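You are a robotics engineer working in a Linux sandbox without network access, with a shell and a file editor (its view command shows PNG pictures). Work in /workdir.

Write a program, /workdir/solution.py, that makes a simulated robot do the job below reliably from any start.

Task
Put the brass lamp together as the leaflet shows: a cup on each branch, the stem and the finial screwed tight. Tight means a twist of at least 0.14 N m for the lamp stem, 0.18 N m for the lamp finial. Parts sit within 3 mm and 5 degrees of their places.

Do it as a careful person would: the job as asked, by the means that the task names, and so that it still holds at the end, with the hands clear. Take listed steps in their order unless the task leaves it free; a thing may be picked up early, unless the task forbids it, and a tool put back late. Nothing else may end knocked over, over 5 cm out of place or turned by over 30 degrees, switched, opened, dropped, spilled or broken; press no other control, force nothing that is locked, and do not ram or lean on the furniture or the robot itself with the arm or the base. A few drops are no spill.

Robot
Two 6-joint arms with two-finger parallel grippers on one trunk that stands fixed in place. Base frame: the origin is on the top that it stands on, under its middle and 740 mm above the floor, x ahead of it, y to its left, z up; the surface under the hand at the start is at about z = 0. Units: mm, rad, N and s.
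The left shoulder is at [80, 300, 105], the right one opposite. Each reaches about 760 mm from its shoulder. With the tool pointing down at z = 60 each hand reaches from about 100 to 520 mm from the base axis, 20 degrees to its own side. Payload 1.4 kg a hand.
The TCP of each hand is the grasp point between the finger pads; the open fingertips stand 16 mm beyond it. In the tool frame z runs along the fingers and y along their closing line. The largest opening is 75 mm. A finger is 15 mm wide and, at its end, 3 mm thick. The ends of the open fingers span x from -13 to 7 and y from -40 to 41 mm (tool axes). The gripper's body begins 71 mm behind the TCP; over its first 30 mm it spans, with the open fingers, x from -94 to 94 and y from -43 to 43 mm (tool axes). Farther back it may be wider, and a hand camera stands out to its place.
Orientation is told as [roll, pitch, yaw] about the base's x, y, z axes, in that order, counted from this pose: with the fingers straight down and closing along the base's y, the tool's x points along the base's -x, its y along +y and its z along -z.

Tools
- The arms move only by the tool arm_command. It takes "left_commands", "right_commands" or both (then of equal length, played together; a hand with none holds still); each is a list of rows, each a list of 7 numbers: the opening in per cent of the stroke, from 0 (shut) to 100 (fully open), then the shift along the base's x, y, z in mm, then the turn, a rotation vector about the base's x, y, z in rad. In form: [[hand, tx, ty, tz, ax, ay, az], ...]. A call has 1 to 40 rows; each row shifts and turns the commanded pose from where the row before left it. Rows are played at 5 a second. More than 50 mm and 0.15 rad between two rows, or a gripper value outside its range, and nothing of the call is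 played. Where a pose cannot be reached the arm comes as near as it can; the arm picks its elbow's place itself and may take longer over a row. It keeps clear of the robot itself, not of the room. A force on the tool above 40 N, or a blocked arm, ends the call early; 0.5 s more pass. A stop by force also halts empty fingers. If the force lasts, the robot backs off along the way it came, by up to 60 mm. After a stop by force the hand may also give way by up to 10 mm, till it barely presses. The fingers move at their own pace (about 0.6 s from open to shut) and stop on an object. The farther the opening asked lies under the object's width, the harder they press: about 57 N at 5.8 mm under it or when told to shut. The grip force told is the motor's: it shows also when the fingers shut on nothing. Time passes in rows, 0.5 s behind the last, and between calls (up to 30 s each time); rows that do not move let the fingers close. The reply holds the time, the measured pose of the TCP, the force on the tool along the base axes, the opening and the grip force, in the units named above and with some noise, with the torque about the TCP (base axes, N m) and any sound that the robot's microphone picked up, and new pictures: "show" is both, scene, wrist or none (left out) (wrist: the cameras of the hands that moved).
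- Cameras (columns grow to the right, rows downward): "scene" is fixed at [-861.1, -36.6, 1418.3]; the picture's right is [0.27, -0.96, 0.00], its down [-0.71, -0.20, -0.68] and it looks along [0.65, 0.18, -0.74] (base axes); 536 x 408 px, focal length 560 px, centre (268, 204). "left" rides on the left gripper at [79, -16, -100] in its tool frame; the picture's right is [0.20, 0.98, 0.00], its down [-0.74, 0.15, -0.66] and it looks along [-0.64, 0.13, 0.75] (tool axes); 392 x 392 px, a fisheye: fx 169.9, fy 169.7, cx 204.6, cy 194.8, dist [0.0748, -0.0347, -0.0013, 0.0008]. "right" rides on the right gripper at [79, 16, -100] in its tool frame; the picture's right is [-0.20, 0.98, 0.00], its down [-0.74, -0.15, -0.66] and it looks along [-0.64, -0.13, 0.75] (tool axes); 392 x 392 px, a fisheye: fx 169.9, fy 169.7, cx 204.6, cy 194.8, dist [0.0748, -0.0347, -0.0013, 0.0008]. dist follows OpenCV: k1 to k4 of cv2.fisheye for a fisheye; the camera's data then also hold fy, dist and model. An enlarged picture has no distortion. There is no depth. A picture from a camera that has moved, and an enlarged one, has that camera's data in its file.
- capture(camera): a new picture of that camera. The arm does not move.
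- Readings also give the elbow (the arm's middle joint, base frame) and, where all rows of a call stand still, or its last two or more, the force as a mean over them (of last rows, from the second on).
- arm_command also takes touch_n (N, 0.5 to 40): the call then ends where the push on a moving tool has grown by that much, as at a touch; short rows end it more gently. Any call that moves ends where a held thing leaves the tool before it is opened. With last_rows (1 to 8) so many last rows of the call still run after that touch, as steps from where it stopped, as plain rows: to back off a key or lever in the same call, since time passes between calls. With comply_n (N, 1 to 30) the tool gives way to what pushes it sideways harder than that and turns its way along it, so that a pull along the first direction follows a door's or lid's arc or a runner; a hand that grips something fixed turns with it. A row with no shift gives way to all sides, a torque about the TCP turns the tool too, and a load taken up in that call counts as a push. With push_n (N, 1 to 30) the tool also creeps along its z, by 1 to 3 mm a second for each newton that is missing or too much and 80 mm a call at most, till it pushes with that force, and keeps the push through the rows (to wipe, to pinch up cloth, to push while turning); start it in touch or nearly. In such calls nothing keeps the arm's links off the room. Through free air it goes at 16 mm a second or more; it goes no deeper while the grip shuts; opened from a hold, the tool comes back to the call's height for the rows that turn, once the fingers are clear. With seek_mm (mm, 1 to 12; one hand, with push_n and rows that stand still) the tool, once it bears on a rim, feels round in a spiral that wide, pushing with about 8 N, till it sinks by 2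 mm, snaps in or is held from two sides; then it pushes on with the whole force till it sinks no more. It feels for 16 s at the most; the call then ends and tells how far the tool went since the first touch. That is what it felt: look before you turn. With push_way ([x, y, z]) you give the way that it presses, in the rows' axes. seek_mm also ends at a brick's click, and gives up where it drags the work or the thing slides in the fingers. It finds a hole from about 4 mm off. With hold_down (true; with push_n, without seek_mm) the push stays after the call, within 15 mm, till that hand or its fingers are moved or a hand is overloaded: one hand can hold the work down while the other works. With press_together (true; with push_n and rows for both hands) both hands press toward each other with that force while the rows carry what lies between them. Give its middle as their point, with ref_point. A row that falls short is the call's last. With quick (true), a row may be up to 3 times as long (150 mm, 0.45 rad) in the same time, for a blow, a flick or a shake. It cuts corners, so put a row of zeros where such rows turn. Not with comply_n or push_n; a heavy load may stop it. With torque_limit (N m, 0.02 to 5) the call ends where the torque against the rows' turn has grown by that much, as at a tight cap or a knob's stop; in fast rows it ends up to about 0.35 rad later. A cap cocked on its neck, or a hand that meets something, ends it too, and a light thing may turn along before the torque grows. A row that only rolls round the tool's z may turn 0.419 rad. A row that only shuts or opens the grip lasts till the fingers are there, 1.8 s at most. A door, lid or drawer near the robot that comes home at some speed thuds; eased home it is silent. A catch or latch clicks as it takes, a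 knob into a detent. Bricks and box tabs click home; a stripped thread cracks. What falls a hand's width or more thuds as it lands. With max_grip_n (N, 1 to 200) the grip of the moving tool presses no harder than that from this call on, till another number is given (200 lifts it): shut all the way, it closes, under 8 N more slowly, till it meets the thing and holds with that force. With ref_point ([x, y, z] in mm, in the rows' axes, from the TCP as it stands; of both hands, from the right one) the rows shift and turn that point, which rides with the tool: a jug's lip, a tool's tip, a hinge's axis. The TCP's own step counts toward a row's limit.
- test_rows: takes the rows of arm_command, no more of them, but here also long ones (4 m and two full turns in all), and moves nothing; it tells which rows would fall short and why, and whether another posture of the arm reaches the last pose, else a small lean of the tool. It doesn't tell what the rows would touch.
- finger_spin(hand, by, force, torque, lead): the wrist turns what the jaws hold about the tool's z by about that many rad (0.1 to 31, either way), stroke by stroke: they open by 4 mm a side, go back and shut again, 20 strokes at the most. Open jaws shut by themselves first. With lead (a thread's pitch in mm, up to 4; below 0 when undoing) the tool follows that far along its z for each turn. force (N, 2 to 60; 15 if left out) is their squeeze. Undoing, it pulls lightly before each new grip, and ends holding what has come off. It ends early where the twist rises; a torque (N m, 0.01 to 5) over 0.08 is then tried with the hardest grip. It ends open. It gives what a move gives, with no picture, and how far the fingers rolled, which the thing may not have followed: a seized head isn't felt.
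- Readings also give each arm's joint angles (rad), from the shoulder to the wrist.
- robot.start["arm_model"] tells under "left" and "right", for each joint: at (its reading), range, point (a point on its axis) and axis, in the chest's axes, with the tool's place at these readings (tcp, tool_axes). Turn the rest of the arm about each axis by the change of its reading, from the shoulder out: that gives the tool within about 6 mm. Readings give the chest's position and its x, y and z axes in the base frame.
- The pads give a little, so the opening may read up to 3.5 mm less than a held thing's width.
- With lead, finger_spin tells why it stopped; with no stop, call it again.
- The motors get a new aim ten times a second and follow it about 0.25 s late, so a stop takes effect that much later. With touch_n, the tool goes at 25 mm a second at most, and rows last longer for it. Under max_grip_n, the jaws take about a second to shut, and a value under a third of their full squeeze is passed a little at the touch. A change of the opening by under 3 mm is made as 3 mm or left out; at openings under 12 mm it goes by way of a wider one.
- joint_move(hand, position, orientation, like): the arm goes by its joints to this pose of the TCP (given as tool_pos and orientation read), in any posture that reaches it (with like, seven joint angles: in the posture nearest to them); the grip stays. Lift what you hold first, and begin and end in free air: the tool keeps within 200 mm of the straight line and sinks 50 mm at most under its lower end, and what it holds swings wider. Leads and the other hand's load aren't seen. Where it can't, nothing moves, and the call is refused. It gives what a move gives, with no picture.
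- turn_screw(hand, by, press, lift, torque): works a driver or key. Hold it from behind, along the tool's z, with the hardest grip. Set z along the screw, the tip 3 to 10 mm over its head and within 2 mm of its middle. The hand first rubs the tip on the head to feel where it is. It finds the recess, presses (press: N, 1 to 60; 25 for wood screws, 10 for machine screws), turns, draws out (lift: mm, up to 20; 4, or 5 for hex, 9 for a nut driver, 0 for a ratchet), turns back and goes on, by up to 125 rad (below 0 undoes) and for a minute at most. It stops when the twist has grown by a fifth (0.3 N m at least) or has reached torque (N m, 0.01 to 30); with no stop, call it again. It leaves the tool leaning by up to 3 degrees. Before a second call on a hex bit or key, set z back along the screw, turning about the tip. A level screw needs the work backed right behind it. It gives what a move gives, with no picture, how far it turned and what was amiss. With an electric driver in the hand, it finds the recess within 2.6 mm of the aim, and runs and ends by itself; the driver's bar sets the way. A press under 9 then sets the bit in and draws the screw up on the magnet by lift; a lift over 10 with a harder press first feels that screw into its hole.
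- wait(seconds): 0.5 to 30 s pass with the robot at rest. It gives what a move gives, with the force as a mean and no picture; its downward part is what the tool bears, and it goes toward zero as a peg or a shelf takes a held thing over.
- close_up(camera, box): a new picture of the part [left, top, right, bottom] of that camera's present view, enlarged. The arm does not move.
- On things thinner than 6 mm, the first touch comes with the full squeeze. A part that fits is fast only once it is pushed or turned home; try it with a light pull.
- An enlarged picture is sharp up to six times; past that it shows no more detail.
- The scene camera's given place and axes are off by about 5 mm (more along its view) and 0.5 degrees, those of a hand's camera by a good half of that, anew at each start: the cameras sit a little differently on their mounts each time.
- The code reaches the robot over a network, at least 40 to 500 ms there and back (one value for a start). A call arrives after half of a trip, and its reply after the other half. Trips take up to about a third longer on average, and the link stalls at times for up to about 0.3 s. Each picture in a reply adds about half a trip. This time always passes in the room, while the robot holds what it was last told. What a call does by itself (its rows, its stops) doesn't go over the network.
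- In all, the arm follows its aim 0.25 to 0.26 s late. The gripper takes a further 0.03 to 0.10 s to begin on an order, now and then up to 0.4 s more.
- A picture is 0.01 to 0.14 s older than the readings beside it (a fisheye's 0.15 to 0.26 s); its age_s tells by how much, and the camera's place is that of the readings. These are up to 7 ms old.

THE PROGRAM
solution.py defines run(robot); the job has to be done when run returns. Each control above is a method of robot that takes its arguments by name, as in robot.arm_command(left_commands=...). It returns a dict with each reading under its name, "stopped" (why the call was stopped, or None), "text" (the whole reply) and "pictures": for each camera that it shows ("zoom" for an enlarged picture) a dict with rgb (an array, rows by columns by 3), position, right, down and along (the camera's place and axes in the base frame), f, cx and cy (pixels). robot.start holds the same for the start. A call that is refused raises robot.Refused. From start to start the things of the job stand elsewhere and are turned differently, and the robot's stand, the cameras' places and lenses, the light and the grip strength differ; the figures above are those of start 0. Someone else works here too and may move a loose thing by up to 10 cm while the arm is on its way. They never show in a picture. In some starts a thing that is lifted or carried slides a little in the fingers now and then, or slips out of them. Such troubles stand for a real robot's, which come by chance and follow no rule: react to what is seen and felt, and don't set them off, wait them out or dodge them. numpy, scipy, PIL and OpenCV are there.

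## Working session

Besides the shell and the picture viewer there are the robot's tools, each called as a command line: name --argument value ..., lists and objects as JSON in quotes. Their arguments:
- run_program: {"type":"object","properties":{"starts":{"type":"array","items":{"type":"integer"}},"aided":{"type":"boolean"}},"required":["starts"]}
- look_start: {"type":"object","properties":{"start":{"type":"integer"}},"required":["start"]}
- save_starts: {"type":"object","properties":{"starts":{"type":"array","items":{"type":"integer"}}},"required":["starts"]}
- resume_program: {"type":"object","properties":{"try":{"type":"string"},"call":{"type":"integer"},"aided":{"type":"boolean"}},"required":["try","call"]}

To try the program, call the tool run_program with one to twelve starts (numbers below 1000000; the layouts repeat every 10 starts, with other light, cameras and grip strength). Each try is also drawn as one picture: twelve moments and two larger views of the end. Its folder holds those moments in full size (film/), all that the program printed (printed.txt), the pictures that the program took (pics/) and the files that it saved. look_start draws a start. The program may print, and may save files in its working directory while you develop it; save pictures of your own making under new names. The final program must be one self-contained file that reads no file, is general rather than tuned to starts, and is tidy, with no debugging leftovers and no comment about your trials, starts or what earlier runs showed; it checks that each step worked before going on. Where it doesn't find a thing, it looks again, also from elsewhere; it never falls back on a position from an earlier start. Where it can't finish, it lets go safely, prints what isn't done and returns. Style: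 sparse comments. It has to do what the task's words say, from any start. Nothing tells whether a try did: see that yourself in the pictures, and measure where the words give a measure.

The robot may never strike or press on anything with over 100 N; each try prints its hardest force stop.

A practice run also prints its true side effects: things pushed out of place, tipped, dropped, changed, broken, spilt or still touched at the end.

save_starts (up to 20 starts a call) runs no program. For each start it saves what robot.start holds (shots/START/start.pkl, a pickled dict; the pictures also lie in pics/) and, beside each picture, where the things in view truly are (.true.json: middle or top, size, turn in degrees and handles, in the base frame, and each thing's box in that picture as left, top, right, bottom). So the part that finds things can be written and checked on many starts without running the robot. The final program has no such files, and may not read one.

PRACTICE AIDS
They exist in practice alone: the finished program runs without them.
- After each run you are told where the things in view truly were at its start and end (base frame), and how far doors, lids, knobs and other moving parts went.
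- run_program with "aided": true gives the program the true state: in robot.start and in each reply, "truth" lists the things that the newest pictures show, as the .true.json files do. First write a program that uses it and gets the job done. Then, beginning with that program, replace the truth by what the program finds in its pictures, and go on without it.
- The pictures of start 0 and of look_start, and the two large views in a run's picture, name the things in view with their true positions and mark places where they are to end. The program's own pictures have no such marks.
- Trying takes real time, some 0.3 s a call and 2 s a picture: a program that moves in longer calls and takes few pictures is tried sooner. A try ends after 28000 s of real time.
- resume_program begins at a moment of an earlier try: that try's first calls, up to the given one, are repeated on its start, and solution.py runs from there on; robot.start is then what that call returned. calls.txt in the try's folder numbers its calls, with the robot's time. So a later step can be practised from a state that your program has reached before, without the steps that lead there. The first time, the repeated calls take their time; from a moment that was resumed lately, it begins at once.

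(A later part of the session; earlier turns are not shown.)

```bash
cd /workdir; cat src/l_find*.py; cat src/m_main*.py
```

```text
# ---------------------------------------------------------------- finding things

COUNTS = dict(foot=1, branch=5, cup=5, stem=1, dish=1, spacer=1, bowl=1, finial=1, rack=1, can=1)
YAWS = dict(foot=np.arange(0, 72, 12), branch=np.arange(0, 360, 7.5), stem=np.arange(0, 360, 7.5), rack=np.arange(0, 360, 5))


def colours(view):
    """Masks of the brass (with all else that is yellow), the wood, the table and the can's lemon yellow."""
    level = np.log(cv2.GaussianBlur(view.rgb.astype(np.float32), (0, 0), 1) + 10)
    red, yellow = level[..., 0] - level[..., 1], level[..., 1] - level[..., 2]
    glint = (level[..., 0] > 5.5) & (yellow > .15)
    brass = ((yellow > .5) | glint) & (red > -.03)
    dull = ~brass & (red > .22) & (yellow > -.15)
    hue = cv2.GaussianBlur(yellow - .4 * red, (0, 0), 1.5)
    wood = dull & (hue > np.percentile(np.r_[hue[dull], -.1], 30) + .09)
    cast = np.clip(np.median(np.r_[red[dull & ~wood], np.full(200, .45)]) - .45, -.1, .1)
    return brass, wood, dull & ~wood, (yellow > .7) & (red - .8 * cast < .235 * yellow) & (level[..., 0] < 5.45)


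def morph(mask, how, size):
    return cv2.morphologyEx(mask.astype(np.uint8), how, cv2.getStructuringElement(cv2.MORPH_ELLIPSE, (size, size))) > 0


def on_level(view, camera, pixels, z):
    """Where the rays of these pixels meet the height z."""
    rays = view.rays(pixels) @ camera[:3, :3].T
    return camera[:3, 3] + rays * (z - camera[2, 3]) / np.minimum(rays[..., 2:], -.02)


def covered(world, view, camera, things):
    """The pixels that the robot, the leaflet or these things take up."""
    mask, back = np.zeros((view.h, view.w), np.uint8), inv(camera)
    solids = [apply(t.T, (CAN_BERTH if t.kind == 'can' else t.shape).faces) for t in things]
    solids += [apply(world.leaflet.T, LEAFLET.faces)] if world.leaflet else []
    for face in apply(back, np.concatenate(solids + [np.zeros((0, 3, 3))])):
        if face[:, 2].min() > 10:
            cv2.fillConvexPoly(mask, np.clip(view.project(face), -9999, 9999).round().astype(np.int32), 1)
    balls = moved(back, np.vstack([arm.balls(arm.q, arm.width) for arm in world.arms.values()] + [MAST]))
    balls = balls[(balls[:, 2] > balls[:, 3] + 25)]
    robot = np.zeros_like(mask)
    for u, r in zip(np.clip(view.project(balls[:, :3]), -9999, 9999), view.f * balls[:, 3] / balls[:, 2]):
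        cv2.circle(robot, tuple(u.round().astype(int)), int(r), 1, -1)
    return mask > 0, robot > 0


def find_table(world):
    """Finds the table's outline by its colour; returns points all over its top."""
    count, labels, stats, _ = cv2.connectedComponentsWithStats(morph(colours(world.view)[2], cv2.MORPH_OPEN, 5).astype(np.uint8))
    pixels = np.argwhere(np.isin(labels, [k for k in range(1, count) if stats[k, 4] > 250]))[:, ::-1]
    ground = on_level(world.view, world.camera.T, pixels, 0)[:, :2]
    ground = np.vstack([np.unique(np.round(ground[norm(ground) < 1500] / 8), axis=0) * 8, 50 * SPINS[:, :2, 0]])
    # the table's side has the same colour and makes the top look wider
    world.edges = ConvexHull(ground).equations + [0, 0, 30]
    return ground


def find_leaflet(world, table):
    """Finds the leaflet, which leans near the table's back edge, by its bright outline and its print; then the wall."""
    view, camera = world.view, world.camera.T
    darkest = view.rgb.min(2).astype(np.float32)
    paper = cv2.morphologyEx(darkest, cv2.MORPH_CLOSE, np.ones((5, 5), np.uint8))
    robot = covered(world, view, camera, [])[1]
    ink = (darkest < .8 * paper) & (paper > .7 * np.percentile(paper, 97)) & ~robot
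    maps = np.dstack([np.log(cv2.GaussianBlur(paper, (0, 0), .7) + 10), np.minimum(cv2.GaussianBlur(ink * np.float32(12), (0, 0), 5), 1)])
    maps[robot] = np.nan
    up, steps = unit(LEAN), np.linspace(.07, .93, 7)
    rim = [(420 * (s - .5) * EY + end * LEAN, out) for s in steps for end, out in ((0, -up), (1, up))]
    rim += [(210 * side * EY + s * LEAN, side * EY) for s in steps for side in (-1, 1)]
    rim, out = np.array(rim).transpose(1, 0, 2)
    most = np.where(out[:, 2] < 0, 1., .4)
    best = np.array([500., 0, 0])
    for spans, step, turn, band in (((18, 26, 18), 20, 5, 20), ((5, 5, 4), 8, 2, 10), ((4, 4, 4), 2.5, .6, 5)):
        grid = best + np.stack(np.meshgrid(*[np.arange(-n, n + 1) for n in spans]), -1).reshape(-1, 3) * [step, step, turn * DEG]
        scores = np.zeros(len(grid))
        for a in np.unique(grid[:, 2]):
            which, way = grid[:, 2] == a, rz(a)[:2, 0]
            points = np.array([rim - band * out, rim + band * out, .6 * rim + .2 * LEAN]) @ rz(a).T + grid[which, None, None] * [1, 1, 0]
            u = view.project(apply(inv(camera), points)).reshape(which.sum(), -1, 2).astype(np.float32)
            seen = cv2.remap(maps, u, None, cv2.INTER_NEAREST, borderValue=(np.nan, np.nan)).reshape(-1, 3, len(rim), 2)
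            outline = np.nan_to_num(np.clip(seen[:, 0, :, 0] - seen[:, 1, :, 0], -most, most), nan=.04).mean(1)
            behind = (table @ way).max() - grid[which, :2] @ way
            scores[which] = outline + .5 * np.nan_to_num(seen[:, 2, :, 1] - .6, nan=.1).mean(1) - np.maximum(behind - 330, 0) / 300
        best = grid[np.argmax(scores)]
    trace('leaflet', best / [1, 1, DEG], scores.max())
    if scores.max() < .2:
        return
    T = pose(rz(best[2]), best * [1, 1, 0])
    world.leaflet = Frame(world.belief, None, T, spread((30, 30, .1), (.1, .1, 3)))
    world.belief.measure(world.camera, world.leaflet, inv(camera) @ T, np.linalg.inv(spread((3, 3, 50), (5, 5, 1))))
    turns = best[2] + np.arange(-10, 10, .5) * DEG
    along = [table @ np.c_[rz(a)[:2, :2], -rz(a)[:2, :2]] for a in turns]
    k = np.argmax([(d > d.max(0) - 20).sum() for d in along])
    wall = pose(rz(turns[k])) @ shift(max(along[k][:, 0].max(), best[:2] @ rz(turns[k])[:2, 0] + LEAN[0] + 20))
    world.wall = Frame(world.belief, world.leaflet, inv(T) @ wall, spread(0, 0))


def find_can(world, arm, view):
    """Looks for the tall can in a hand's wide picture, since an arm may hide it from the scene camera."""
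    camera, (_, _, table, lemon) = arm.camera.T, colours(view)
    blind = (covered(world, view, camera, [])[1] | (cv2.blur(view.rgb.max(2), (5, 5)) < 12)) & ~lemon
    spots = camera[:3, 3] * [1, 1, 0] + np.stack(np.meshgrid(*[np.arange(-450, 450, 6.)] * 2, [0.]), -1).reshape(-1, 3)
    side = unit(np.cross(spots - camera[:3, 3], EZ))[:, None]
    heights = np.linspace(12, 180, 9)[:, None] * EZ
    arc = [np.cos(a) * np.cross(side, EZ) + np.sin(a) * side for a in (-.8, -.4, 0, .4, .8)]

    def share(mask, offsets):
        u = view.project(apply(inv(camera), spots[:, None] + np.concatenate(offsets, 1))).astype(np.float32)
        seen = cv2.remap(np.where(blind, np.nan, mask).astype(np.float32), u, None, cv2.INTER_NEAREST, borderValue=np.nan)
        return np.nansum(seen, 1) / ((~np.isnan(seen)).sum(1) + .1 * seen.shape[1])

    body = share(lemon, [heights + d * side for d in (-22, -8, 8, 22)]) - share(lemon, [heights + d * side for d in (-38, 38)])
    base = share(table, [38 * way for way in arc]) - share(table, [20 * way for way in arc])
    scores = body + 2.5 * np.clip(body, 0, .3) * base
    trace('can', arm.side, spots[scores.argmax(), :2].round(), scores.max().round(2))
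    if scores.max() > .55:
        can = Thing(world.belief, 'can', shift(*spots[scores.argmax()]), spread((15, 15, 0), 0))
        can.trust = scores.max() / 2
        world.things.append(can)


def guesses(view, camera, blob, ground, kinds, rests):
    """Poses of parts whose outline covers a blob and spares the bare ground, the best first."""
    centre = np.argwhere(blob).mean(0)[::-1]
    back, found = inv(camera), []
    scale = min(apply(back, on_level(view, camera, centre, 15))[2] / view.f / (3. if 'rack' in kinds else 1.6), 1)
    blob, ground = (cv2.resize(m.astype(np.float32), None, fx=scale, fy=scale, interpolation=cv2.INTER_AREA) for m in (blob, ground))
    rows, columns = np.nonzero(blob > .3)
    low, high = np.array([columns.min(), rows.min()]), np.array([columns.max(), rows.max()]) + 1
    pad = 170
    inside, around = np.pad(1.15 * blob - .85 * ground - .15, pad, constant_values=-.15), np.pad(-blob, pad)
    for kind in kinds:
        yaws = YAWS[kind] if kind in YAWS and rests is RESTS else np.arange(0, 360, 15)
        for way, rest in enumerate(rests[kind]):
            height = apply(rest, SHAPES[kind].middle)[2]
            spot = on_level(view, camera, centre, height) * [1, 1, 0]
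            for yaw in yaws if kind in ('foot', 'branch', 'rack') or abs(rest[2, 2]) < .99 else [0]:
                T = pose(rz(yaw * DEG), spot) @ rest
                u = (view.project(apply(back @ T, SURFACE[kind])) + .5) * scale - .5
                corner = u.min(0).round().astype(int) - 3
                u = (u - corner).round().astype(int)
                if u.max() > 2 * pad - 10:
                    continue
                shape = np.zeros(u.max(0)[::-1] + 4, np.uint8)
                shape[u[:, 1], u[:, 0]] = 1
                shape = cv2.morphologyEx(shape, cv2.MORPH_CLOSE, np.ones((2, 2), np.uint8)).astype(np.float32)
                area, size = shape.sum(), np.array(shape.shape[::-1])
                if not .3 < blob.sum() / area < 12:
                    break
                ring = cv2.dilate(shape, np.ones((5, 5), np.uint8)) - shape
                a = np.maximum(np.minimum(low, high - size) - 5 + pad, 0)
                b = np.maximum(high, low + size) + 5 + pad
                score = sum(cv2.matchTemplate(image[a[1]:b[1], a[0]:b[0]], kernel / kernel.sum(), cv2.TM_CCORR)
                            for image, kernel in ((inside, shape), (around, ring)))
                _, top, _, at = cv2.minMaxLoc(score)
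                place = on_level(view, camera, centre + (a - pad + at - corner) / scale, height) * [1, 1, 0]
                found.append((top + .25 * min(area / blob.sum(), 1), kind, way, yaw, shift(*place - spot) @ T))
    chosen = []
    for guess in sorted(found, key=lambda g: -g[0]):
        alike = [c for _, c in chosen if c[1:3] == guess[1:3]]
        if len(alike) < 6 and (guess[1] == 'foot' or all(abs(wrap((c[3] - guess[3]) * DEG)) > .25 for c in alike)):
            chosen.append((guess[0] - .07 * np.sqrt(len(alike)), guess))
    return [c for _, c in sorted(chosen, key=lambda c: -c[0])[:13] if c[0] > max(chosen[0][0] - .3, .25)]


def on_rack(world, thing):
    racks = [t for t in world.things if t.kind == 'rack' and thing.kind in JOINTS]
    return any((np.abs(apply(inv(t.T) @ thing.T, SURFACE[thing.kind])[:, :2]) < [108, 58]).all(1).any() for t in racks)


def identify(world, arm, view, blob, ground, kinds, rests):
    """Adds the thing that explains a blob best; tells whether any does."""
    camera = (arm or world).camera
    back, fits, depth = inv(camera.T), [], .06 if arm and rests is PROPPED else .01
    others = [(t.shape, back @ t.T) for t in world.things]
    others.append((Balls(np.vstack([a.balls(a.q, a.width) for a in world.arms.values()] + [MAST])), back))

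    def tried(score, kind, way, T, propped=False):
        sight = np.r_[inv(back @ T)[:3, 3], 0, 0, 0]
        cov = about(SHAPES[kind], T, spread(4, 8) if propped else spread((3, 3, .5), (1, 1, 5))) + np.outer(sight, sight) * depth ** 2
        found = fit(view, SHAPES[kind], back @ T, cov, others, 1, False)
        flat = pose(rz(rotvec((camera.T @ found.T)[:3, :3] @ T[:3, :3].T)[2])) @ T
        middle = apply(flat, SHAPES[kind].middle)
        flat = shift(*on_level(view, camera.T, view.project(apply(found.T, SHAPES[kind].middle)), middle[2]) - middle) @ flat
        shown = found.count / max(len(visible_edges(view, SHAPES[kind], found.T)[0]), SHAPES[kind].radius)
        shown *= view.inside(view.project(apply(found.T, SHAPES[kind].hull))).mean()
        merit = found.quality + .3 * score - .1 * propped - .08 * (way > 0 and kind not in ('stem', 'finial')) - max(.6 - shown, 0)
        fits.append((merit, found, score, kind, way, flat, propped))
        return flat

    for score, kind, way, _, T in guesses(view, camera.T, blob, ground, kinds, rests):
        tried(score, kind, way, T, rests is PROPPED)
    for _, found, score, kind, way, T, _ in sorted(fits, key=lambda f: -f[0])[:3]:
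        if rests is PROPPED:
            tried(score, kind, way, camera.T @ found.T, True)
        elif found.quality < .6 and kind in JOINTS:
            tried(score, kind, way, tried(score, kind, way, T, True))
    most = max([f[1].quality * f[1].count for f in fits] + [1])
    fits = sorted([(f[0] + .15 * (f[1].quality * f[1].count / most - 1), *f[1:]) for f in fits], key=lambda f: -f[0])
    trace('identify', world, arm, view, fits)
    if not fits or fits[0][0] < .62:
        return False
    merit, found, _, kind, _, flat, propped = fits[0]
    thing = Thing(world.belief, kind, camera.T @ found.T if propped else flat, spread(.15, .25))
    thing.propped = propped or on_rack(world, thing)
    thing.loosen(about(thing.shape, thing.T, spread((25, 25, 10 * thing.propped), (6 * thing.propped, 6 * thing.propped, 8))))
    world.belief.measure(camera, thing, found.T, np.linalg.inv(spread(1 + .008 * norm(found.T[:3, 3]), 4)))
    world.things.append(thing)
    thing.trust, thing.in_view = merit, not arm
    world.study(arm, view, thing)
    for other in [t for t in world.things if not t.propped and not t.parent and on_rack(world, t)]:
        other.propped = True
        other.loosen(other.freedom(4, 6))
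    return True


def unexplained(world, arm, view):
    """Blobs of wood or brass on the table that no known thing accounts for: (mask, bare ground, kinds)."""
    camera = (arm or world).camera.T
    brass, wood, table, lemon = colours(view)
    known = covered(world, view, camera, [t for t in world.things if t.kind != 'rack'])[0]
    grain = norm(on_level(view, camera, np.array([view.w, view.h]) / 2, 0) - camera[:3, 3]) / view.f
    size = int(np.clip(4 / grain, 1, 9)) * 2 + 1
    known = morph(known, cv2.MORPH_DILATE, size)
    brass = morph(brass, cv2.MORPH_CLOSE, size) & ~known
    jobs = [(brass, (wood | table) & ~brass, [k for k in COUNTS if k != 'rack'], 110)]
    if not any(t.kind == 'rack' for t in world.things):
        plank = morph(morph(wood & ~morph(brass | known, cv2.MORPH_DILATE, size), cv2.MORPH_OPEN, size), cv2.MORPH_CLOSE, 4 * size + 1)
        jobs.insert(0, (plank, table & ~plank, ['rack'], 4000))
    blobs = []
    for mask, ground, kinds, least in jobs:
        _, labels, stats, centres = cv2.connectedComponentsWithStats(mask.astype(np.uint8))
        for k in 1 + np.argsort(-stats[1:, 4]):
            place, blob = on_level(view, camera, centres[k], 15), labels == k
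            if stats[k, 4] * (norm(place - camera[:3, 3]) / view.f) ** 2 > least and norm(place) < 1150:
                if ground[morph(blob, cv2.MORPH_DILATE, 2 * size + 1) & ~blob].mean() > .2:
                    blobs.append((blob, ground, ['can'] if lemon[blob].mean() > .6 else kinds))
    return blobs


def scan(world, arm, view):
< truncated lines 241-281 >
...world.focus if world.last_seen is None else world.last_seen
    for arm in ready:
        if norm(arm.T[:3, 3] - near) < 200:
            scan_round(world, arm, near)
    if afar:
        scan_scene(world, kinds)
    grid = np.stack(np.meshgrid(np.arange(-100, 850, 170.), np.arange(-700, 800, 170.), [10.]), -1).reshape(-1, 3)
    grid = grid[world.margin(grid) > -150]
    places = [near * [1, 1, 0]] * 2 + sorted(grid, key=lambda p: norm(p - near))
    for n, place in enumerate(places):
        if not missing(world, kinds):
            return True
        arm = min(world.arms.values(), key=lambda a: norm(a.base.T[:3, 3] - place) - 330 * a.calibrated)
        if 130 < norm(arm.base.T[:2, 3] - place[:2]) < 800 and not arm.held:
            make_room(world, arm, place)
            q = viewpoints(world, arm, place, (260, 440), 25 if arm.calibrated else 45, 100 if norm(place - world.focus) < 400 else 205)
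            steep = arm.frames(q)[:, 6, 2, :3] @ arm.mount[:3, 2]
            if go_to_any(world, arm, q[np.argsort(2 * steep + .3 * norm(q - arm.q) * (n != 1))]):
                scan_round(world, arm, place)
                if n % 6 == 1:
                    scan_scene(world, kinds)
    return not missing(world, kinds)


def inspect(world, thing, least=.42):
    """Tells whether the scene camera or, from up to two sides, a hand's camera sees a thing."""
    if world.look(None, thing, least=least + .1)[0]:
        return True
    for arm in [a for a in world.arms.values() if a.calibrated and not a.held and norm(a.base.T[:3, 3] - thing.middle) < 650][:1]:
        make_room(world, arm, thing.middle)
        for far in (0, 1):
            q = viewpoints(world, arm, thing.middle, (170, 300), 25, 80)
            if go_to_any(world, arm, q[np.argsort(np.abs(norm(q - arm.q) - far))]) and world.look(arm, thing, least=least)[0]:
                return True
    return False


def follow_foot(world):
    """Finds the foot anew with the scene camera, in case it has been pushed; its parts ride along."""
    foot, before = world.foot, world.belief.P.copy()
    for mm, degrees in ((1, 1), (8, 6), (45, 12)):
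        foot.loosen(foot.freedom(mm, degrees))
        if world.look(None, foot, least=.5)[0]:
            return world.look(None, foot)[0]
    world.belief.P = before
    return False


def review(world):
    """Checks that there is brass wherever a part should be; drops those that are gone and looks for them."""
    view = world.view = View(world.robot.capture(camera='scene')['pictures']['scene'])
    brass = morph(colours(view)[0], cv2.MORPH_DILATE, 3)
    robot, gone = morph(covered(world, view, world.camera.T, [])[1], cv2.MORPH_DILATE, 13), []
    for thing in [t for t in world.things if t.kind not in ('rack', 'can') and t not in world.held]:
        u = view.project(apply(inv(world.camera.T) @ thing.T, SURFACE[thing.kind])).round().astype(int)
        x, y = u[view.inside(u)].T
        shown = brass[y, x][~robot[y, x]]
        if len(shown) <= .6 * len(u):
            continue
        # only a thing that this camera has shown before can be missed by it
        if shown.mean() > (.7 if thing.kind == 'foot' else .4):
            thing.in_view = True
        elif thing.in_view or thing.seat:
            trace('doubt', thing.kind, thing.middle.round(), shown.mean())
            if thing.seat or thing is world.foot:
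                follow_foot(world)
            thing.loosen(thing.freedom(*((.3, .5) if thing.seat else (3, 4))))
            if not (inspect(world, thing) if thing.seat else world.look(None, thing)[0]) and not thing.bears:
                world.forget(thing)
                gone.append(thing.kind)
    scan_scene(world, gone)


def audit(world):
    """Fits each part that could have been knocked off the lamp in a new picture; drops those that are gone."""
    world.shaken = False
    fitted = [t for kind in (*TIGHT, 'cup', 'branch') for t in world.things if t.seat and t.kind == kind]
    if fitted:
        follow_foot(world)
    for thing in (t for t in fitted if not t.bears):
        thing.loosen(thing.freedom(.3, .5))
        if not inspect(world, thing):
            world.forget(thing)
        elif thing.kind not in TIGHT and not thing.seat.holds(thing, .5):
            thing.seat.part = thing.seat = None
        trace('audit', thing.kind, thing.middle.round(), thing in world.things, thing.seat and np.round(thing.seat.offset(thing), 2))


def found_on(world, seat):
    """Tells whether a part that was lost has come to rest on this seat."""
    thing = Thing(world.belief, seat.kind, seat.T, spread(0, 0))
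    thing.reset(seat.host, seat.local @ shift(z=seat.bite), spread((.5, .5, 1.5), 1))
    world.things.append(thing)
    if inspect(world, thing, .52) and seat.holds(thing, seat.bite):
        thing.seat, seat.part = seat, thing
    else:
        world.things.remove(thing)
    return bool(seat.part)


def survey(world):
    """Lifts the hands out of the scene camera's view and finds the things."""
    for arm in world.arms.values():
        find_can(world, arm, arm.view)
        arm.play(arm.course([np.r_[arm.q[0], FOLDED[0]]]), rest=1)
        find_can(world, arm, View(world.robot.capture(camera=arm.side)['pictures'][arm.side]))
    for again in range(3):
        world.view = View(world.robot.capture(camera='scene')['pictures']['scene'])
        if not world.leaflet:
            find_leaflet(world, find_table(world))
        if not again:
            park(world, world.arms['left'])
        scan_scene(world)
        if world.leaflet and world.foot:
            break
        park(world, world.arms['left' if again else 'right'], .6)
# ---------------------------------------------------------------- the job

TIGHT = dict(stem=.14, finial=.18)
PITCH = 1.25
# kind: its host, its poses on the host, the depth of the fit, the height where a thread bites
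JOINTS = dict(
    branch=('foot', [pose(rz(k * 72 * DEG)) @ shift(30, 0, 87) for k in range(5)], 20, 0),
    cup=('branch', [shift(76.3, 0, 37.1)], 12.1, 0),
    stem=('foot', [shift(z=109)], 10, 3.4),
    dish=('stem', [shift(z=75.7)], 63.1, 0),
    spacer=('stem', [shift(z=85.7)], 53.1, 0),
    bowl=('stem', [shift(z=107.7)], 31.1, 0),
    finial=('stem', [shift(z=129.8)], 9, 6.8),
)


def lamp_poses(foot):
    poses = [('foot', foot)]
    for kind, (host, places, _, _) in JOINTS.items():
        poses += [(kind, T @ place) for name, T in list(poses) if name == host for place in places]
    return poses[1:]


def seats_of(world, kind):
    host, places, depth, bite = JOINTS[kind]
    hosts = [t for t in world.things if t.kind == host and (t.seat or t is world.foot)]
    return [t.seats.setdefault((kind, k), Seat(kind, t, place, depth, bite)) for t in hosts for k, place in enumerate(places)]


def loose(world, kind):
    return [t for t in world.things if t.kind == kind and not t.seat]


def advance(world, kind, seats):
    """Makes the next carry toward filling these empty seats."""
    things = world.held or loose(world, kind)
    options = [Options(world, thing) for thing in things]
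    if things[0].kind != kind or world.held and world.setbacks > 1:
        return relocate(world, options[0])
    legs = [[o.to(seat.T, seat.depth + 16) for seat in seats] for o in options]
    scores = np.array([[leg.score - o.toll(leg.arm) if leg else -30 for leg in row] for o, row in zip(options, legs)])
    pairs = zip(*linear_sum_assignment(np.clip(scores, 0, 20) + .01 * scores, maximize=True))
    # a part that lies on its side needs the most room at its seat
    i, j = max(pairs, key=lambda p: scores[p] + 20 * (scores[p] >= 16 and things[p[0]].T[2, 2] < .9))
    trace('scores', scores.round().tolist())
    if scores[i, j] < 16 - 10 * things[i].moves:
        i = max(range(len(things)), key=lambda k: bool(options[k].here) + .001 * scores[k].max() - .1 * things[k].moves)
        j = np.argmax(scores[i])
        detour = options[i].by_table(seats, max(scores[i, j] + 4, -10))
        if detour:
            return carry(world, things[i], detour)
    if legs[i][j]:
        return carry(world, things[i], legs[i][j], seats[j])
    relocate(world, options[i])


def relocate(world, options):
    if leg := options.here and options.nearer():
        carry(world, options.thing, leg)
    elif options.holder:
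        raise Trouble(f'no place for the {options.thing.kind}')
    else:
        rake(world, options.thing)


def hemmed_in(world):
    """The loose things that no hand could take once the lamp has grown."""
    lamp = finished_lamp(world)
    for thing in [t for kind in JOINTS for t in loose(world, kind)]:
        others = [t for t in world.things if t.kind in JOINTS and not t.seat] + list(world.arms.values())
        stops = (Stop(Space(world, arm, others, lamp[:5 if thing.kind == 'branch' else None]), GRASPS[thing.kind], thing.T, 25, True)
                 for arm in world.arms.values())
        thing.handy = thing.handy or thing.moves > 0 or any(stop.feasible(-3) for stop in stops)
    found = [t for kind in JOINTS for t in loose(world, kind) if not t.handy]
    return sorted(found, key=lambda t: norm(t.middle[:2] - world.foot.middle[:2]))


def clear_round_foot(world):
    """Moves one thing that the lamp would hem in; tells whether there was one."""
    for thing in world.held or hemmed_in(world):
        options = Options(world, thing)
        seats = [Seat(thing.kind, world.table, T, JOINTS[kind][2]) for kind, T in lamp_poses(world.foot.T) if kind == thing.kind]
        leg = options.by_table(seats[:2], -10)
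        if leg:
            carry(world, thing, leg)
        else:
            relocate(world, options)
        return True
    return False


def tighten(world, seat):
    thing = seat.part
    choices = [(stroke_grasp(world, arm, thing), arm) for arm in world.arms.values()]
    (score, *grasp), arm = max(choices, key=lambda c: c[0][0] + 7 * c[1].calibrated)
    if score == -np.inf:
        raise Trouble(f'no hand can turn the {thing.kind}')
    if not prepare(world, arm):
        screw(world, arm, thing, *grasp)
        seat.done = True


def regain(world, kind, seats):
    """Looks for a missing part, on the table and on these empty seats."""
    near = [seat for seat in seats if world.last_seen is not None and norm(seat.T[:2, 3] - world.last_seen[:2]) < 50]
    found = any(found_on(world, seat) for seat in near) or search(world, [kind]) or any(found_on(world, seat) for seat in seats)
    world.last_seen = None
    if not found:
        world.setbacks += 3
        raise Trouble(f'a {kind} is not to be found')


def next_step(world):
    """Does the next thing that the lamp lacks; tells whether there was one."""
    for kind in JOINTS:
        seats = seats_of(world, kind)
        empty = [seat for seat in seats if not seat.part]
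        if len(loose(world, kind)) < len(empty) and (world.last_seen is not None or not loose(world, kind)):
            regain(world, kind, empty)
            return True
        if empty:
            advance(world, kind, empty)
            return True
        if kind in TIGHT and not seats[0].done:
            tighten(world, seats[0])
            return True
    return False


def recover(world):
    """Takes stock after a step has failed, and opens hands that hold nothing."""
    reply = world.robot.wait(seconds=1.5)
    world.shaken |= bool(world.held)
    for arm in world.arms.values():
        arm.note(reply)
        if arm.held and not arm.still_holds():
            world.forget(arm.held)
            world.attempt = None
            arm.hold(None)
        if not arm.held and (arm.opening == 0 or abs(arm.width - arm.opening) > 4):
            arm.open(arm.width + PLAY)
        if arm.held:
            way = np.array([raised(arm.T, height) for height in range(0, 96, 6)])
            q = arm.joints(way)
            way, q = way[leeway(q) > 0], q[leeway(q) > 0]
            if len(q) and (k := np.argmax(Space(world, arm).clearance(q, arm.width, cargo_of(arm.held, arm.held.local)) > 9)):
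                arm.glide(*way[:k + 1], mm=4, rest=1)
    if world.attempt is not None:
        world.failed = world.failed[-7:] + [world.attempt]


def keep_at(world, step, most):
    """Repeats a step until it has nothing left to do, or fails time after time."""
    world.setbacks = 0
    for _ in range(most):
        world.attempt = None
        try:
            review(world)
            if not (world.foot or search(world, ['foot'])):
                return
            if world.shaken and not world.held:
                audit(world)
            if not step(world):
                return
            world.setbacks = 0
        except (Trouble, world.robot.Refused, np.linalg.LinAlgError) as trouble:
            print('Trouble:', trouble)
            recover(world)
            world.setbacks += 1
            if world.setbacks == 6 and not world.held:
                for arm in world.arms.values():
                    arm.distrust()
            if world.setbacks > 9:
                return


def get_ready(world):
    """Calibrates the arm that is nearer to the foot; tells whether that was due."""
    return prepare(world, min(world.arms.values(), key=lambda a: norm(a.base.T[:3, 3] - world.foot.middle)))


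def withdraw(world):
    """Sets down what is still held and folds both arms away."""
    for arm in world.arms.values():
        for _ in range(3):
            try:
                if arm.held:
                    relocate(world, Options(world, arm.held))
            except Trouble:
                recover(world)
        if arm.held:
            space, cargo = Space(world, arm), cargo_of(arm.held, arm.held.local)
            way = np.array([raised(arm.T, -d) for d in np.arange(0, arm.T[2, 3], 4)])
            arm.glide(*way[:max(1, np.argmin(np.r_[space.clearance(arm.joints(way), arm.width, cargo) > 2, False]))], mm=4)
            world.forget(arm.held)
            let_go(arm)
        park(world, arm)


def lacking(world):
    notes = []
    for kind in JOINTS:
        seats = seats_of(world, kind)
        count = sum(bool(seat.part) for seat in seats)
        if count < COUNTS[kind]:
            notes.append(f'{COUNTS[kind] - count} x {kind} not fitted')
        elif kind in TIGHT and not seats[0].done:
            notes.append(f'{kind} not tight')
    return notes


def assemble(world):
    """Builds the lamp, looks it over with the arms folded away, and mends what is amiss."""
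    for most in (110, 30, 20):
        keep_at(world, next_step, most)
        withdraw(world)
        keep_at(world, audit, 3)
        world.failed = []
        if not (world.foot and lacking(world)):
            break
    withdraw(world)


def run(robot):
    world = World(robot)
    survey(world)
    keep_at(world, get_ready, 4)
    if world.foot:
        search(world, [*JOINTS, 'rack'])
        keep_at(world, clear_round_foot, 20)
        assemble(world)
    notes = lacking(world)
    print('Not done: ' + ', '.join(notes) + '.' if notes else 'The lamp is assembled.')
```

```bash
cd /workdir; cat src/j_handle*.py
```

```text
# ---------------------------------------------------------------- picking up and fitting

class Seat:
    """Where a part goes: on host at local, entered from depth above; a thread bites at the height bite."""

    def __init__(self, kind, host, local, depth=0., bite=0.):
        self.kind, self.host, self.local, self.depth, self.bite = kind, host, local, depth, bite
        self.part, self.done = None, False

    @property
    def T(self):
        return self.host.T @ self.local

    def offset(self, thing):
        """A part's sideways offset, its height and its tilt (with its turn, for a branch)."""
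        D = inv(self.T) @ thing.T
        return norm(D[:2, 3]), D[2, 3], norm(rotvec(D)) if self.kind == 'branch' else angle(D[:3, 2], EZ)

    def holds(self, thing, height=0.):
        aside, above, tilt = self.offset(thing)
        return aside < 2.5 and -2.5 < above < height + 2 and tilt < 4.5 * DEG


def sight(world, arm, thing):
    """Looks for a thing where it should be, then a little farther round."""
    if world.look(arm, thing)[0]:
        return True
    arm.loosen(8)
    for thing.propped in (thing.propped, True):
        thing.loosen(thing.freedom(4, 7))
        if world.look(arm, thing)[0] or world.look(None, thing)[0]:
            return True
    return False


def approach(world, arm, thing, tool, opening):
    """Brings the open fingers round a thing; the tool's pose follows what is seen on the way."""
    planned, relative = thing.T, inv(thing.T) @ tool
    arm.opening, world.attempt = opening, tool
    far = arm.joints(np.array([backed(tool, 70), backed(tool, 50)]))
    stages = (70, 30, 12) if leeway(far).min() > .04 and Space(world, arm).clearance(far, opening).min() > 8 else (30, 12)
    travel(world, arm, arm.joints(backed(tool, stages[0])))
    for distance in stages:
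        if distance != stages[0]:
            must(arm.glide(backed(thing.T @ relative, distance), rest=1))
        if not (sight(world, arm, thing) if distance == stages[0] else world.look(arm, thing)[0] or sight(world, arm, thing)):
            if not thing.seat:
                world.forget(thing)
            raise Trouble(f'the {thing.kind} is not where it was')
        if thing.moved_from(planned) > 7:
            world.attempt = None
            raise Trouble(f'the {thing.kind} has moved')
    must(arm.glide(thing.T @ relative, mm=4))
    world.look(arm, thing)
    settle(arm, thing.T @ relative, .8, 3)


def pick(world, leg, thing):
    arm, stop, g = leg.arm, leg.first, leg.g
    approach(world, arm, thing, stop.tools[g, leg.i], stop.opening(g, leg.i))
    if not arm.shut(stop.grasps.width[g]):
        arm.open(max(stop.opening(g, leg.i), arm.width + 6))
        arm.glide(backed(arm.T, 30))
        thing.loosen(thing.freedom(3, 5))
        raise Trouble(f'missed the {thing.kind}')
    askew = stop.skew[leg.i] / DEG
    thing.reset(arm, inv(stop.grasps.G[g]), spread(1.2 + .12 * askew, 2 + .25 * askew))
    thing.moves += 1
    arm.hold(thing)
    must(arm.glide(*[raised(arm.T, stop.rise * k / 4) for k in range(1, 5)], mm=6.5, rest=1))
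    check_hold(world, arm, False)
    if norm(rotvec(stop.grasps.G[g] @ thing.local)) > (7 + askew / 2) * DEG and thing.kind == 'branch':
        world.blamed = world.blamed[-5:] + [(thing.kind, stop.grasps.G[g])]
    trace('in hand', untwist(stop.grasps.G[g] @ thing.local) / [1, 1, 1, DEG, DEG, DEG], arm.width, arm.force)


def check_hold(world, arm, strict=True, shaken=False):
    """Sees how the held thing sits in the fingers now; it may have slid on the pads or swung between them."""
    thing = arm.held
    if not arm.still_holds():
        raise Trouble(f'lost the {thing.kind}')
    for mm, degrees, least in ((.4, 1.5, .55), (6, 9, .55), (8, 24, .45))[shaken:]:
        A = adjoint(inv(thing.local) @ shift(0, 0, 9))
        thing.loosen(A @ spread(mm * np.array([1, .15, 1]), degrees * np.array([.35, 1, .35])) @ A.T)
        seen = mm > 1 and world.look(None, thing, least=.55)[0]
        if world.look(arm, thing, least=least)[0]:
            return
    if strict and not seen:
        raise Trouble(f'cannot see how the {thing.kind} is held')


def over(T, arm, near):
    """The tool's pose that holds the thing at the pose T, a round one spun so that the tool is like near."""
    thing = arm.held
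    if thing.kind != 'branch':
        R = T[:3, :3].T @ near[:3, :3] @ thing.local[:3, :3]
        T = T @ pose(rz(np.arctan2(R[1, 0] - R[0, 1], R[0, 0] + R[1, 1])))
    return T @ inv(thing.local)


def bring(world, arm, seat, near):
    """Carries the held thing to just above its seat; returns the tool's pose by the thing's height."""
    def goal(height):
        return over(raised(seat.T, height), arm, near)

    def usable(*heights):
        q = arm.joints(np.array([goal(h) for h in heights]))
        if leeway(q).min() < .01 or Space(world, arm).clearance(q, arm.width + 8).min() < .5:
            raise Trouble(f'the {arm.held.kind} cannot be set down as it is held')

    world.attempt = near
    usable(0, seat.depth + 16)
    travel(world, arm, arm.joints(goal(seat.depth + 16)))
    check_hold(world, arm, seat.host is not world.table)
    usable(0, seat.depth + 16)
    return goal


def line_up(world, arm, seat, goal):
    thing, host = arm.held, seat.host
    mouth = apply(seat.T, 22 * np.r_[np.eye(3), -np.eye(3)] + [0, 0, seat.depth])
    world.foot.loosen(world.foot.freedom(.3, .3))
    if not (world.look(arm, host)[0] | world.look(None, host)[0]):
        before = world.foot.T
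        world.foot.loosen(world.foot.freedom(4, 4))
        if not (follow_foot(world) | world.look(arm, host)[0]) or norm(world.foot.T[:3, 3] - before[:3, 3]) > 12:
            raise Trouble(f'cannot see where the {thing.kind} goes')
    for height in (6, 3):
        settle(arm, goal(seat.depth + height), .8, 2)
        points = np.vstack([mouth, apply(thing.T, thing.shape.hull)])
        view = world.enlarge(None, points)
        afar = world.study(None, view, thing)
        world.study(None, view, host)
        view = world.enlarge(arm, points)
        near = world.study(arm, view, thing, .53)
        world.study(arm, view, host)
        if not near.good or afar.count > 120 and afar.quality < .3:
            check_hold(world, arm, shaken=True)
    settle(arm, goal(seat.depth + 2), .45)
    trace('lined up', np.round(seat.offset(thing), 2))


def work_down(arm, seat, goal, height):
    """Lowers the held thing to a height; where it catches, it is eased round in small circles."""
    for radius in (0, 1.2, 2.2, 3.2):
        T = goal(height - 1.7 - .7 * radius)
        way = [shift(radius * np.cos(a), radius * np.sin(a)) @ T for a in np.arange(20 if radius else 0) * np.pi / 5]
        must(arm.glide(*way, T, mm=1.5 if height > seat.depth - 10 else 3, trust=0, rest=2))
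        trace('lowered', height, radius, np.round(seat.offset(arm.held), 2), arm.force, arm.torque)
        aside, above, _ = seat.offset(arm.held)
        if aside > 4.5 or above < height + 1.3 and (radius or seat.depth - height > 3):
            return aside < 4.5
    return False


def let_go(arm, away=30):
    arm.open(arm.width + PLAY - 2)
    arm.hold(None)
    if arm.glide(backed(arm.T, away), rest=1):
        arm.glide(raised(arm.T, 12), rest=1)


def insert(world, arm, seat, near):
    """Fits the held thing on its seat, lets go and sees that it sits there."""
    thing, goal = arm.held, bring(world, arm, seat, near)
    heights = [h for h in seat.depth - np.array([4, 8, 13, 24, 37, 50]) if h > seat.bite + 2] + [seat.bite]
    for _ in range(2):
        line_up(world, arm, seat, goal)
        if all(work_down(arm, seat, goal, height) for height in heights):
            break
        must(arm.glide(raised(arm.T, 1), goal(seat.depth + 14), mm=3, rest=1))
        arm.loosen(6)
        check_hold(world, arm, shaken=True)
    else:
        raise Trouble(f'the {thing.kind} does not go home')
    spun = inv(seat.T) @ thing.T
    thing.reset(seat.host, seat.local @ pose(rz(heading(spun[:3, 0]) * (thing.kind != 'branch')), (0, 0, seat.bite)),
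                spread((.5, .5, 1.5), (1, 1, 1)))
    thing.seat, seat.part = seat, thing
    let_go(arm)
    seen = sight(world, arm, thing)
    trace('placed', thing.kind, seen, np.round(seat.offset(thing), 2))
    if not seen:
        world.forget(thing)
        raise Trouble(f'the {thing.kind} did not stay on')
    world.look(None, thing)
    if not seat.holds(thing, seat.bite):
        thing.seat = seat.part = None
        raise Trouble(f'the {thing.kind} does not sit right')


def put_down(world, arm, T, near):
    thing, seat = arm.held, Seat(arm.held.kind, world.table, T)
    goal = bring(world, arm, seat, near)
    settle(arm, goal(5), .8, 2)
    world.look(arm, thing)
    must(arm.glide(goal(-1.5), mm=1.5, trust=0, rest=2))
    thing.propped = False
    thing.reset(None, goal(0) @ thing.local, spread(.1, .1))
    thing.loosen(thing.freedom(1.5, 3))
    let_go(arm)
    if all(abs(T[2, 2] - rest[2, 2]) > .02 for rest in RESTS[thing.kind]) or not sight(world, arm, thing):
        world.forget(thing)


def stroke_grasp(world, arm, thing):
    """The grasp that can be swung farthest round a thing: its score, the tool's first pose, the width and the arc."""
    stop = Stop(Space(world, arm, [thing, world.other(arm)]), GRASPS[thing.kind], thing.seat.T, 4)
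    hope = stop.grasps.merit + .8 * np.minimum((stop.hope > -np.inf).sum(1), 14)
    best = (-np.inf, None, 0, 0)
    for g in np.argsort(-hope)[:60]:
        if hope[g] <= best[0]:
            break
        free = [stop.hope[g, s] > -np.inf and stop.gap(g, s) > 3.5 for s in range(36)]
        n, s = max((next((n for n in range(14) if not free[s - n]), 14), s) for s in range(36))
        if n > 3 and stop.grasps.merit[g] + .8 * n > best[0]:
            best = (stop.grasps.merit[g] + .8 * n, stop.tools[g, s], stop.grasps.width[g], (n - 1) * 10 * DEG)
    return best


def is_tight(kind, twists):
    """Judges twists read at rest; the margin asked for shrinks while the pads slip on."""
    twists = np.array(twists)
    need = TIGHT[kind] + max(.1 - .002 * (twists > .08).sum(), .02)
    return (twists > need).sum() > 6 or (twists > need + .1).sum() > 1


def screw(world, arm, thing, tool, width, arc):
    """Runs a thing down its thread stroke by stroke, then tightens it in small steps with a reading at each."""
    seat, opening = thing.seat, width + PLAY - 2
    make_room(world, arm, thing.middle)
    start = inv(seat.T) @ tool
    approach(world, arm, thing, raised(tool, seat.offset(thing)[1]), opening)
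    idle, twists, seated = [.04], [], False

    def turned(a, down=0.):
        return seat.T @ pose(rz(-a), (0, 0, max(seat.offset(thing)[1], 0) - down)) @ start

    def torque():
        return (arm.torque + np.cross(arm.T[:3, 3] - seat.T[:3, 3], arm.force) / 1000)[2]

    for turns_left in np.arange(seat.bite / PITCH + 3, 0, -arc / (2 * np.pi)):
        settle(arm, turned(0), .6, 2)
        if not arm.shut(width):
            raise Trouble(f'missed the {thing.kind}')
        went = 0
        if not seated:
            angles = np.linspace(0, arc, int(arc / .09) + 2)[1:]
            stopped = arm.glide(*[turned(a, .4 + .3 * a) for a in angles], rad=.12, trust=0, rest=1, torque_limit=TIGHT[thing.kind] + .06)
            went = np.clip(-heading((inv(seat.T) @ arm.T @ inv(start))[:3, 0]), 0, arc)
            seated = bool(stopped or turns_left < 1.5) and seat.holds(thing)
            idle += [] if stopped else [torque()]
            trace('stroke', round(went / DEG), stopped, arm.torque, arm.width, np.round(seat.offset(thing), 2))
        while seated and went + 4 * DEG < arc and not is_tight(thing.kind, twists):
            went += (1.5 if twists and twists[-1] > .3 else 3.5) * DEG
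            must(arm.glide(turned(went, .4), trust=0, rest=2))
            twists.append(torque() - max(np.median(idle), 0))
            trace('twist', round(went / DEG), twists[-1].round(2), arm.force, round(torque() - arm.torque[2], 3), thing.kind)
        arm.open(opening)
        thing.nudge(np.array([0, 0, -min(PITCH * went / (2 * np.pi), max(seat.offset(thing)[1], 0)), 0, 0, 0]))
        thing.loosen(spread((.1, .1, .3), .2))
        world.foot.loosen(world.foot.freedom(*((1.5, 2) if seated else (.4, .4))))
        world.look(None, thing, world.foot)
        world.look(arm, thing)
        if is_tight(thing.kind, twists):
            break
        must(arm.glide(*[turned(a) for a in np.linspace(went, 0, int(went / .13) + 2)[1:]], mm=12, rad=.14, rest=1))
    trace('tight', locals())
    let_go(arm)
    if not (is_tight(thing.kind, twists) and seat.holds(thing, -.7)):
        raise Trouble(f'the {thing.kind} does not get tight')
```

```bash
cd /workdir; ls runs/052 runs/052/* | head -60; grep -n "def feasible" -A14 src/*.py; grep -n "def prepare" -A25 src/*.py; grep -n "def distrust" -A14 src/*.py
```

```text
src/i_grasps.py:135:    def feasible(self, least=-27.):
src/i_grasps.py-136-        merit = self.grasps.merit
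src/i_grasps.py-137-        return any(self.best(g, least - merit[g])[1] is not None for g in np.argsort(-merit - self.hope.max(1)))
src/i_grasps.py-138-
src/i_grasps.py-139-
src/i_grasps.py-140-class InHand:
src/i_grasps.py-141-    """Stands for the first stop when the thing is held already."""
src/i_grasps.py-142-
src/i_grasps.py-143-    def __init__(self, arm):
src/i_grasps.py-144-        self.arm, self.hope = arm, np.zeros((1, 1))
src/i_grasps.py-145-        self.grasps = Grasps(arm.held.kind, [inv(arm.held.local)], [arm.width], [6], [False], True)
src/i_grasps.py-146-
src/i_grasps.py-147-    def best(self, g, least):
src/i_grasps.py-148-        return 7, 0
src/i_grasps.py-149-
src/h_moves.py:86:def prepare(world, arm):
src/h_moves.py-87-    """Calibrates an arm before its first work; tells whether that was due."""
src/h_moves.py-88-    if arm.calibrated:
src/h_moves.py-89-        return False
src/h_moves.py-90-    make_room(world, arm, world.foot.middle)
src/h_moves.py-91-    calibrate(world, arm)
src/h_moves.py-92-    return True
src/h_moves.py-93-
src/h_moves.py-94-
src/h_moves.py-95-def crowding(balls, place):
src/h_moves.py-96-    """How near, seen from above, the raised parts of an arm come to a place."""
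src/h_moves.py-97-    return np.where(balls[..., 2] > 190, norm(balls[..., :2] - place[:2]) - balls[..., 3], 999).min(-1)
src/h_moves.py-98-
src/h_moves.py-99-
src/h_moves.py-100-def hiding(world, balls):
src/h_moves.py-101-    """How much of the space round the lamp these balls hide from the scene camera."""
src/h_moves.py-102-    sights = world.focus + np.random.default_rng(0).normal(size=(60, 3)) * [70, 70, 40]
src/h_moves.py-103-    return Balls(balls).hides(world.camera.T[:3, 3], sights).mean()
src/h_moves.py-104-
src/h_moves.py-105-
src/h_moves.py-106-def park(world, arm, least=0., places=()):
src/h_moves.py-107-    """Folds an arm up out of the way of the lamp and these places, swung round by at least least."""
src/h_moves.py-108-    q = np.array([(a, *rest) for a in np.arange(-120, 121, 15) * DEG for rest in FOLDED])
src/h_moves.py-109-    q = q[(Space(world, arm).clearance(q, arm.opening, far=45) > 40) & (np.abs(q[:, 0] - arm.q[0]) >= least)]
src/h_moves.py-110-    balls = arm.balls(q, arm.opening)
src/h_moves.py-111-    busy = np.array([world.focus, world.other(arm).base.T[:3, 3] / 3 + [150, 0, 0]])
src/f_arm.py:40:    def distrust(self):
src/f_arm.py-41-        """Has the arm calibrated anew before its next work."""
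src/f_arm.py-42-        self.belief.P[self.index, self.index] += UNKNOWN / 2
src/f_arm.py-43-        self.calibrated = False
src/f_arm.py-44-
src/f_arm.py-45-    def offsets(self, q):
src/f_arm.py-46-        e, frames = self.errors, chain(self.told_base, q)
src/f_arm.py-47-        return e[:6] + e[6:12] * self.weight(frames) + joint_steps(frames) @ e[12:15] + e[15:]
src/f_arm.py-48-
src/f_arm.py-49-    def lagging(self, q):
src/f_arm.py-50-        """How many rows the joints need to follow each step of a list of readings."""
src/f_arm.py-51-        steps = joint_steps(chain(self.told_base, q)) @ self.errors[12:15]
src/f_arm.py-52-        return np.nan_to_num(np.abs(np.diff(steps, axis=0)).max(1)) / .02
src/f_arm.py-53-
src/f_arm.py-54-    def frames(self, q):ls: cannot access 'runs/052': No such file or directory
ls: cannot access 'runs/052/*': No such file or directory
```

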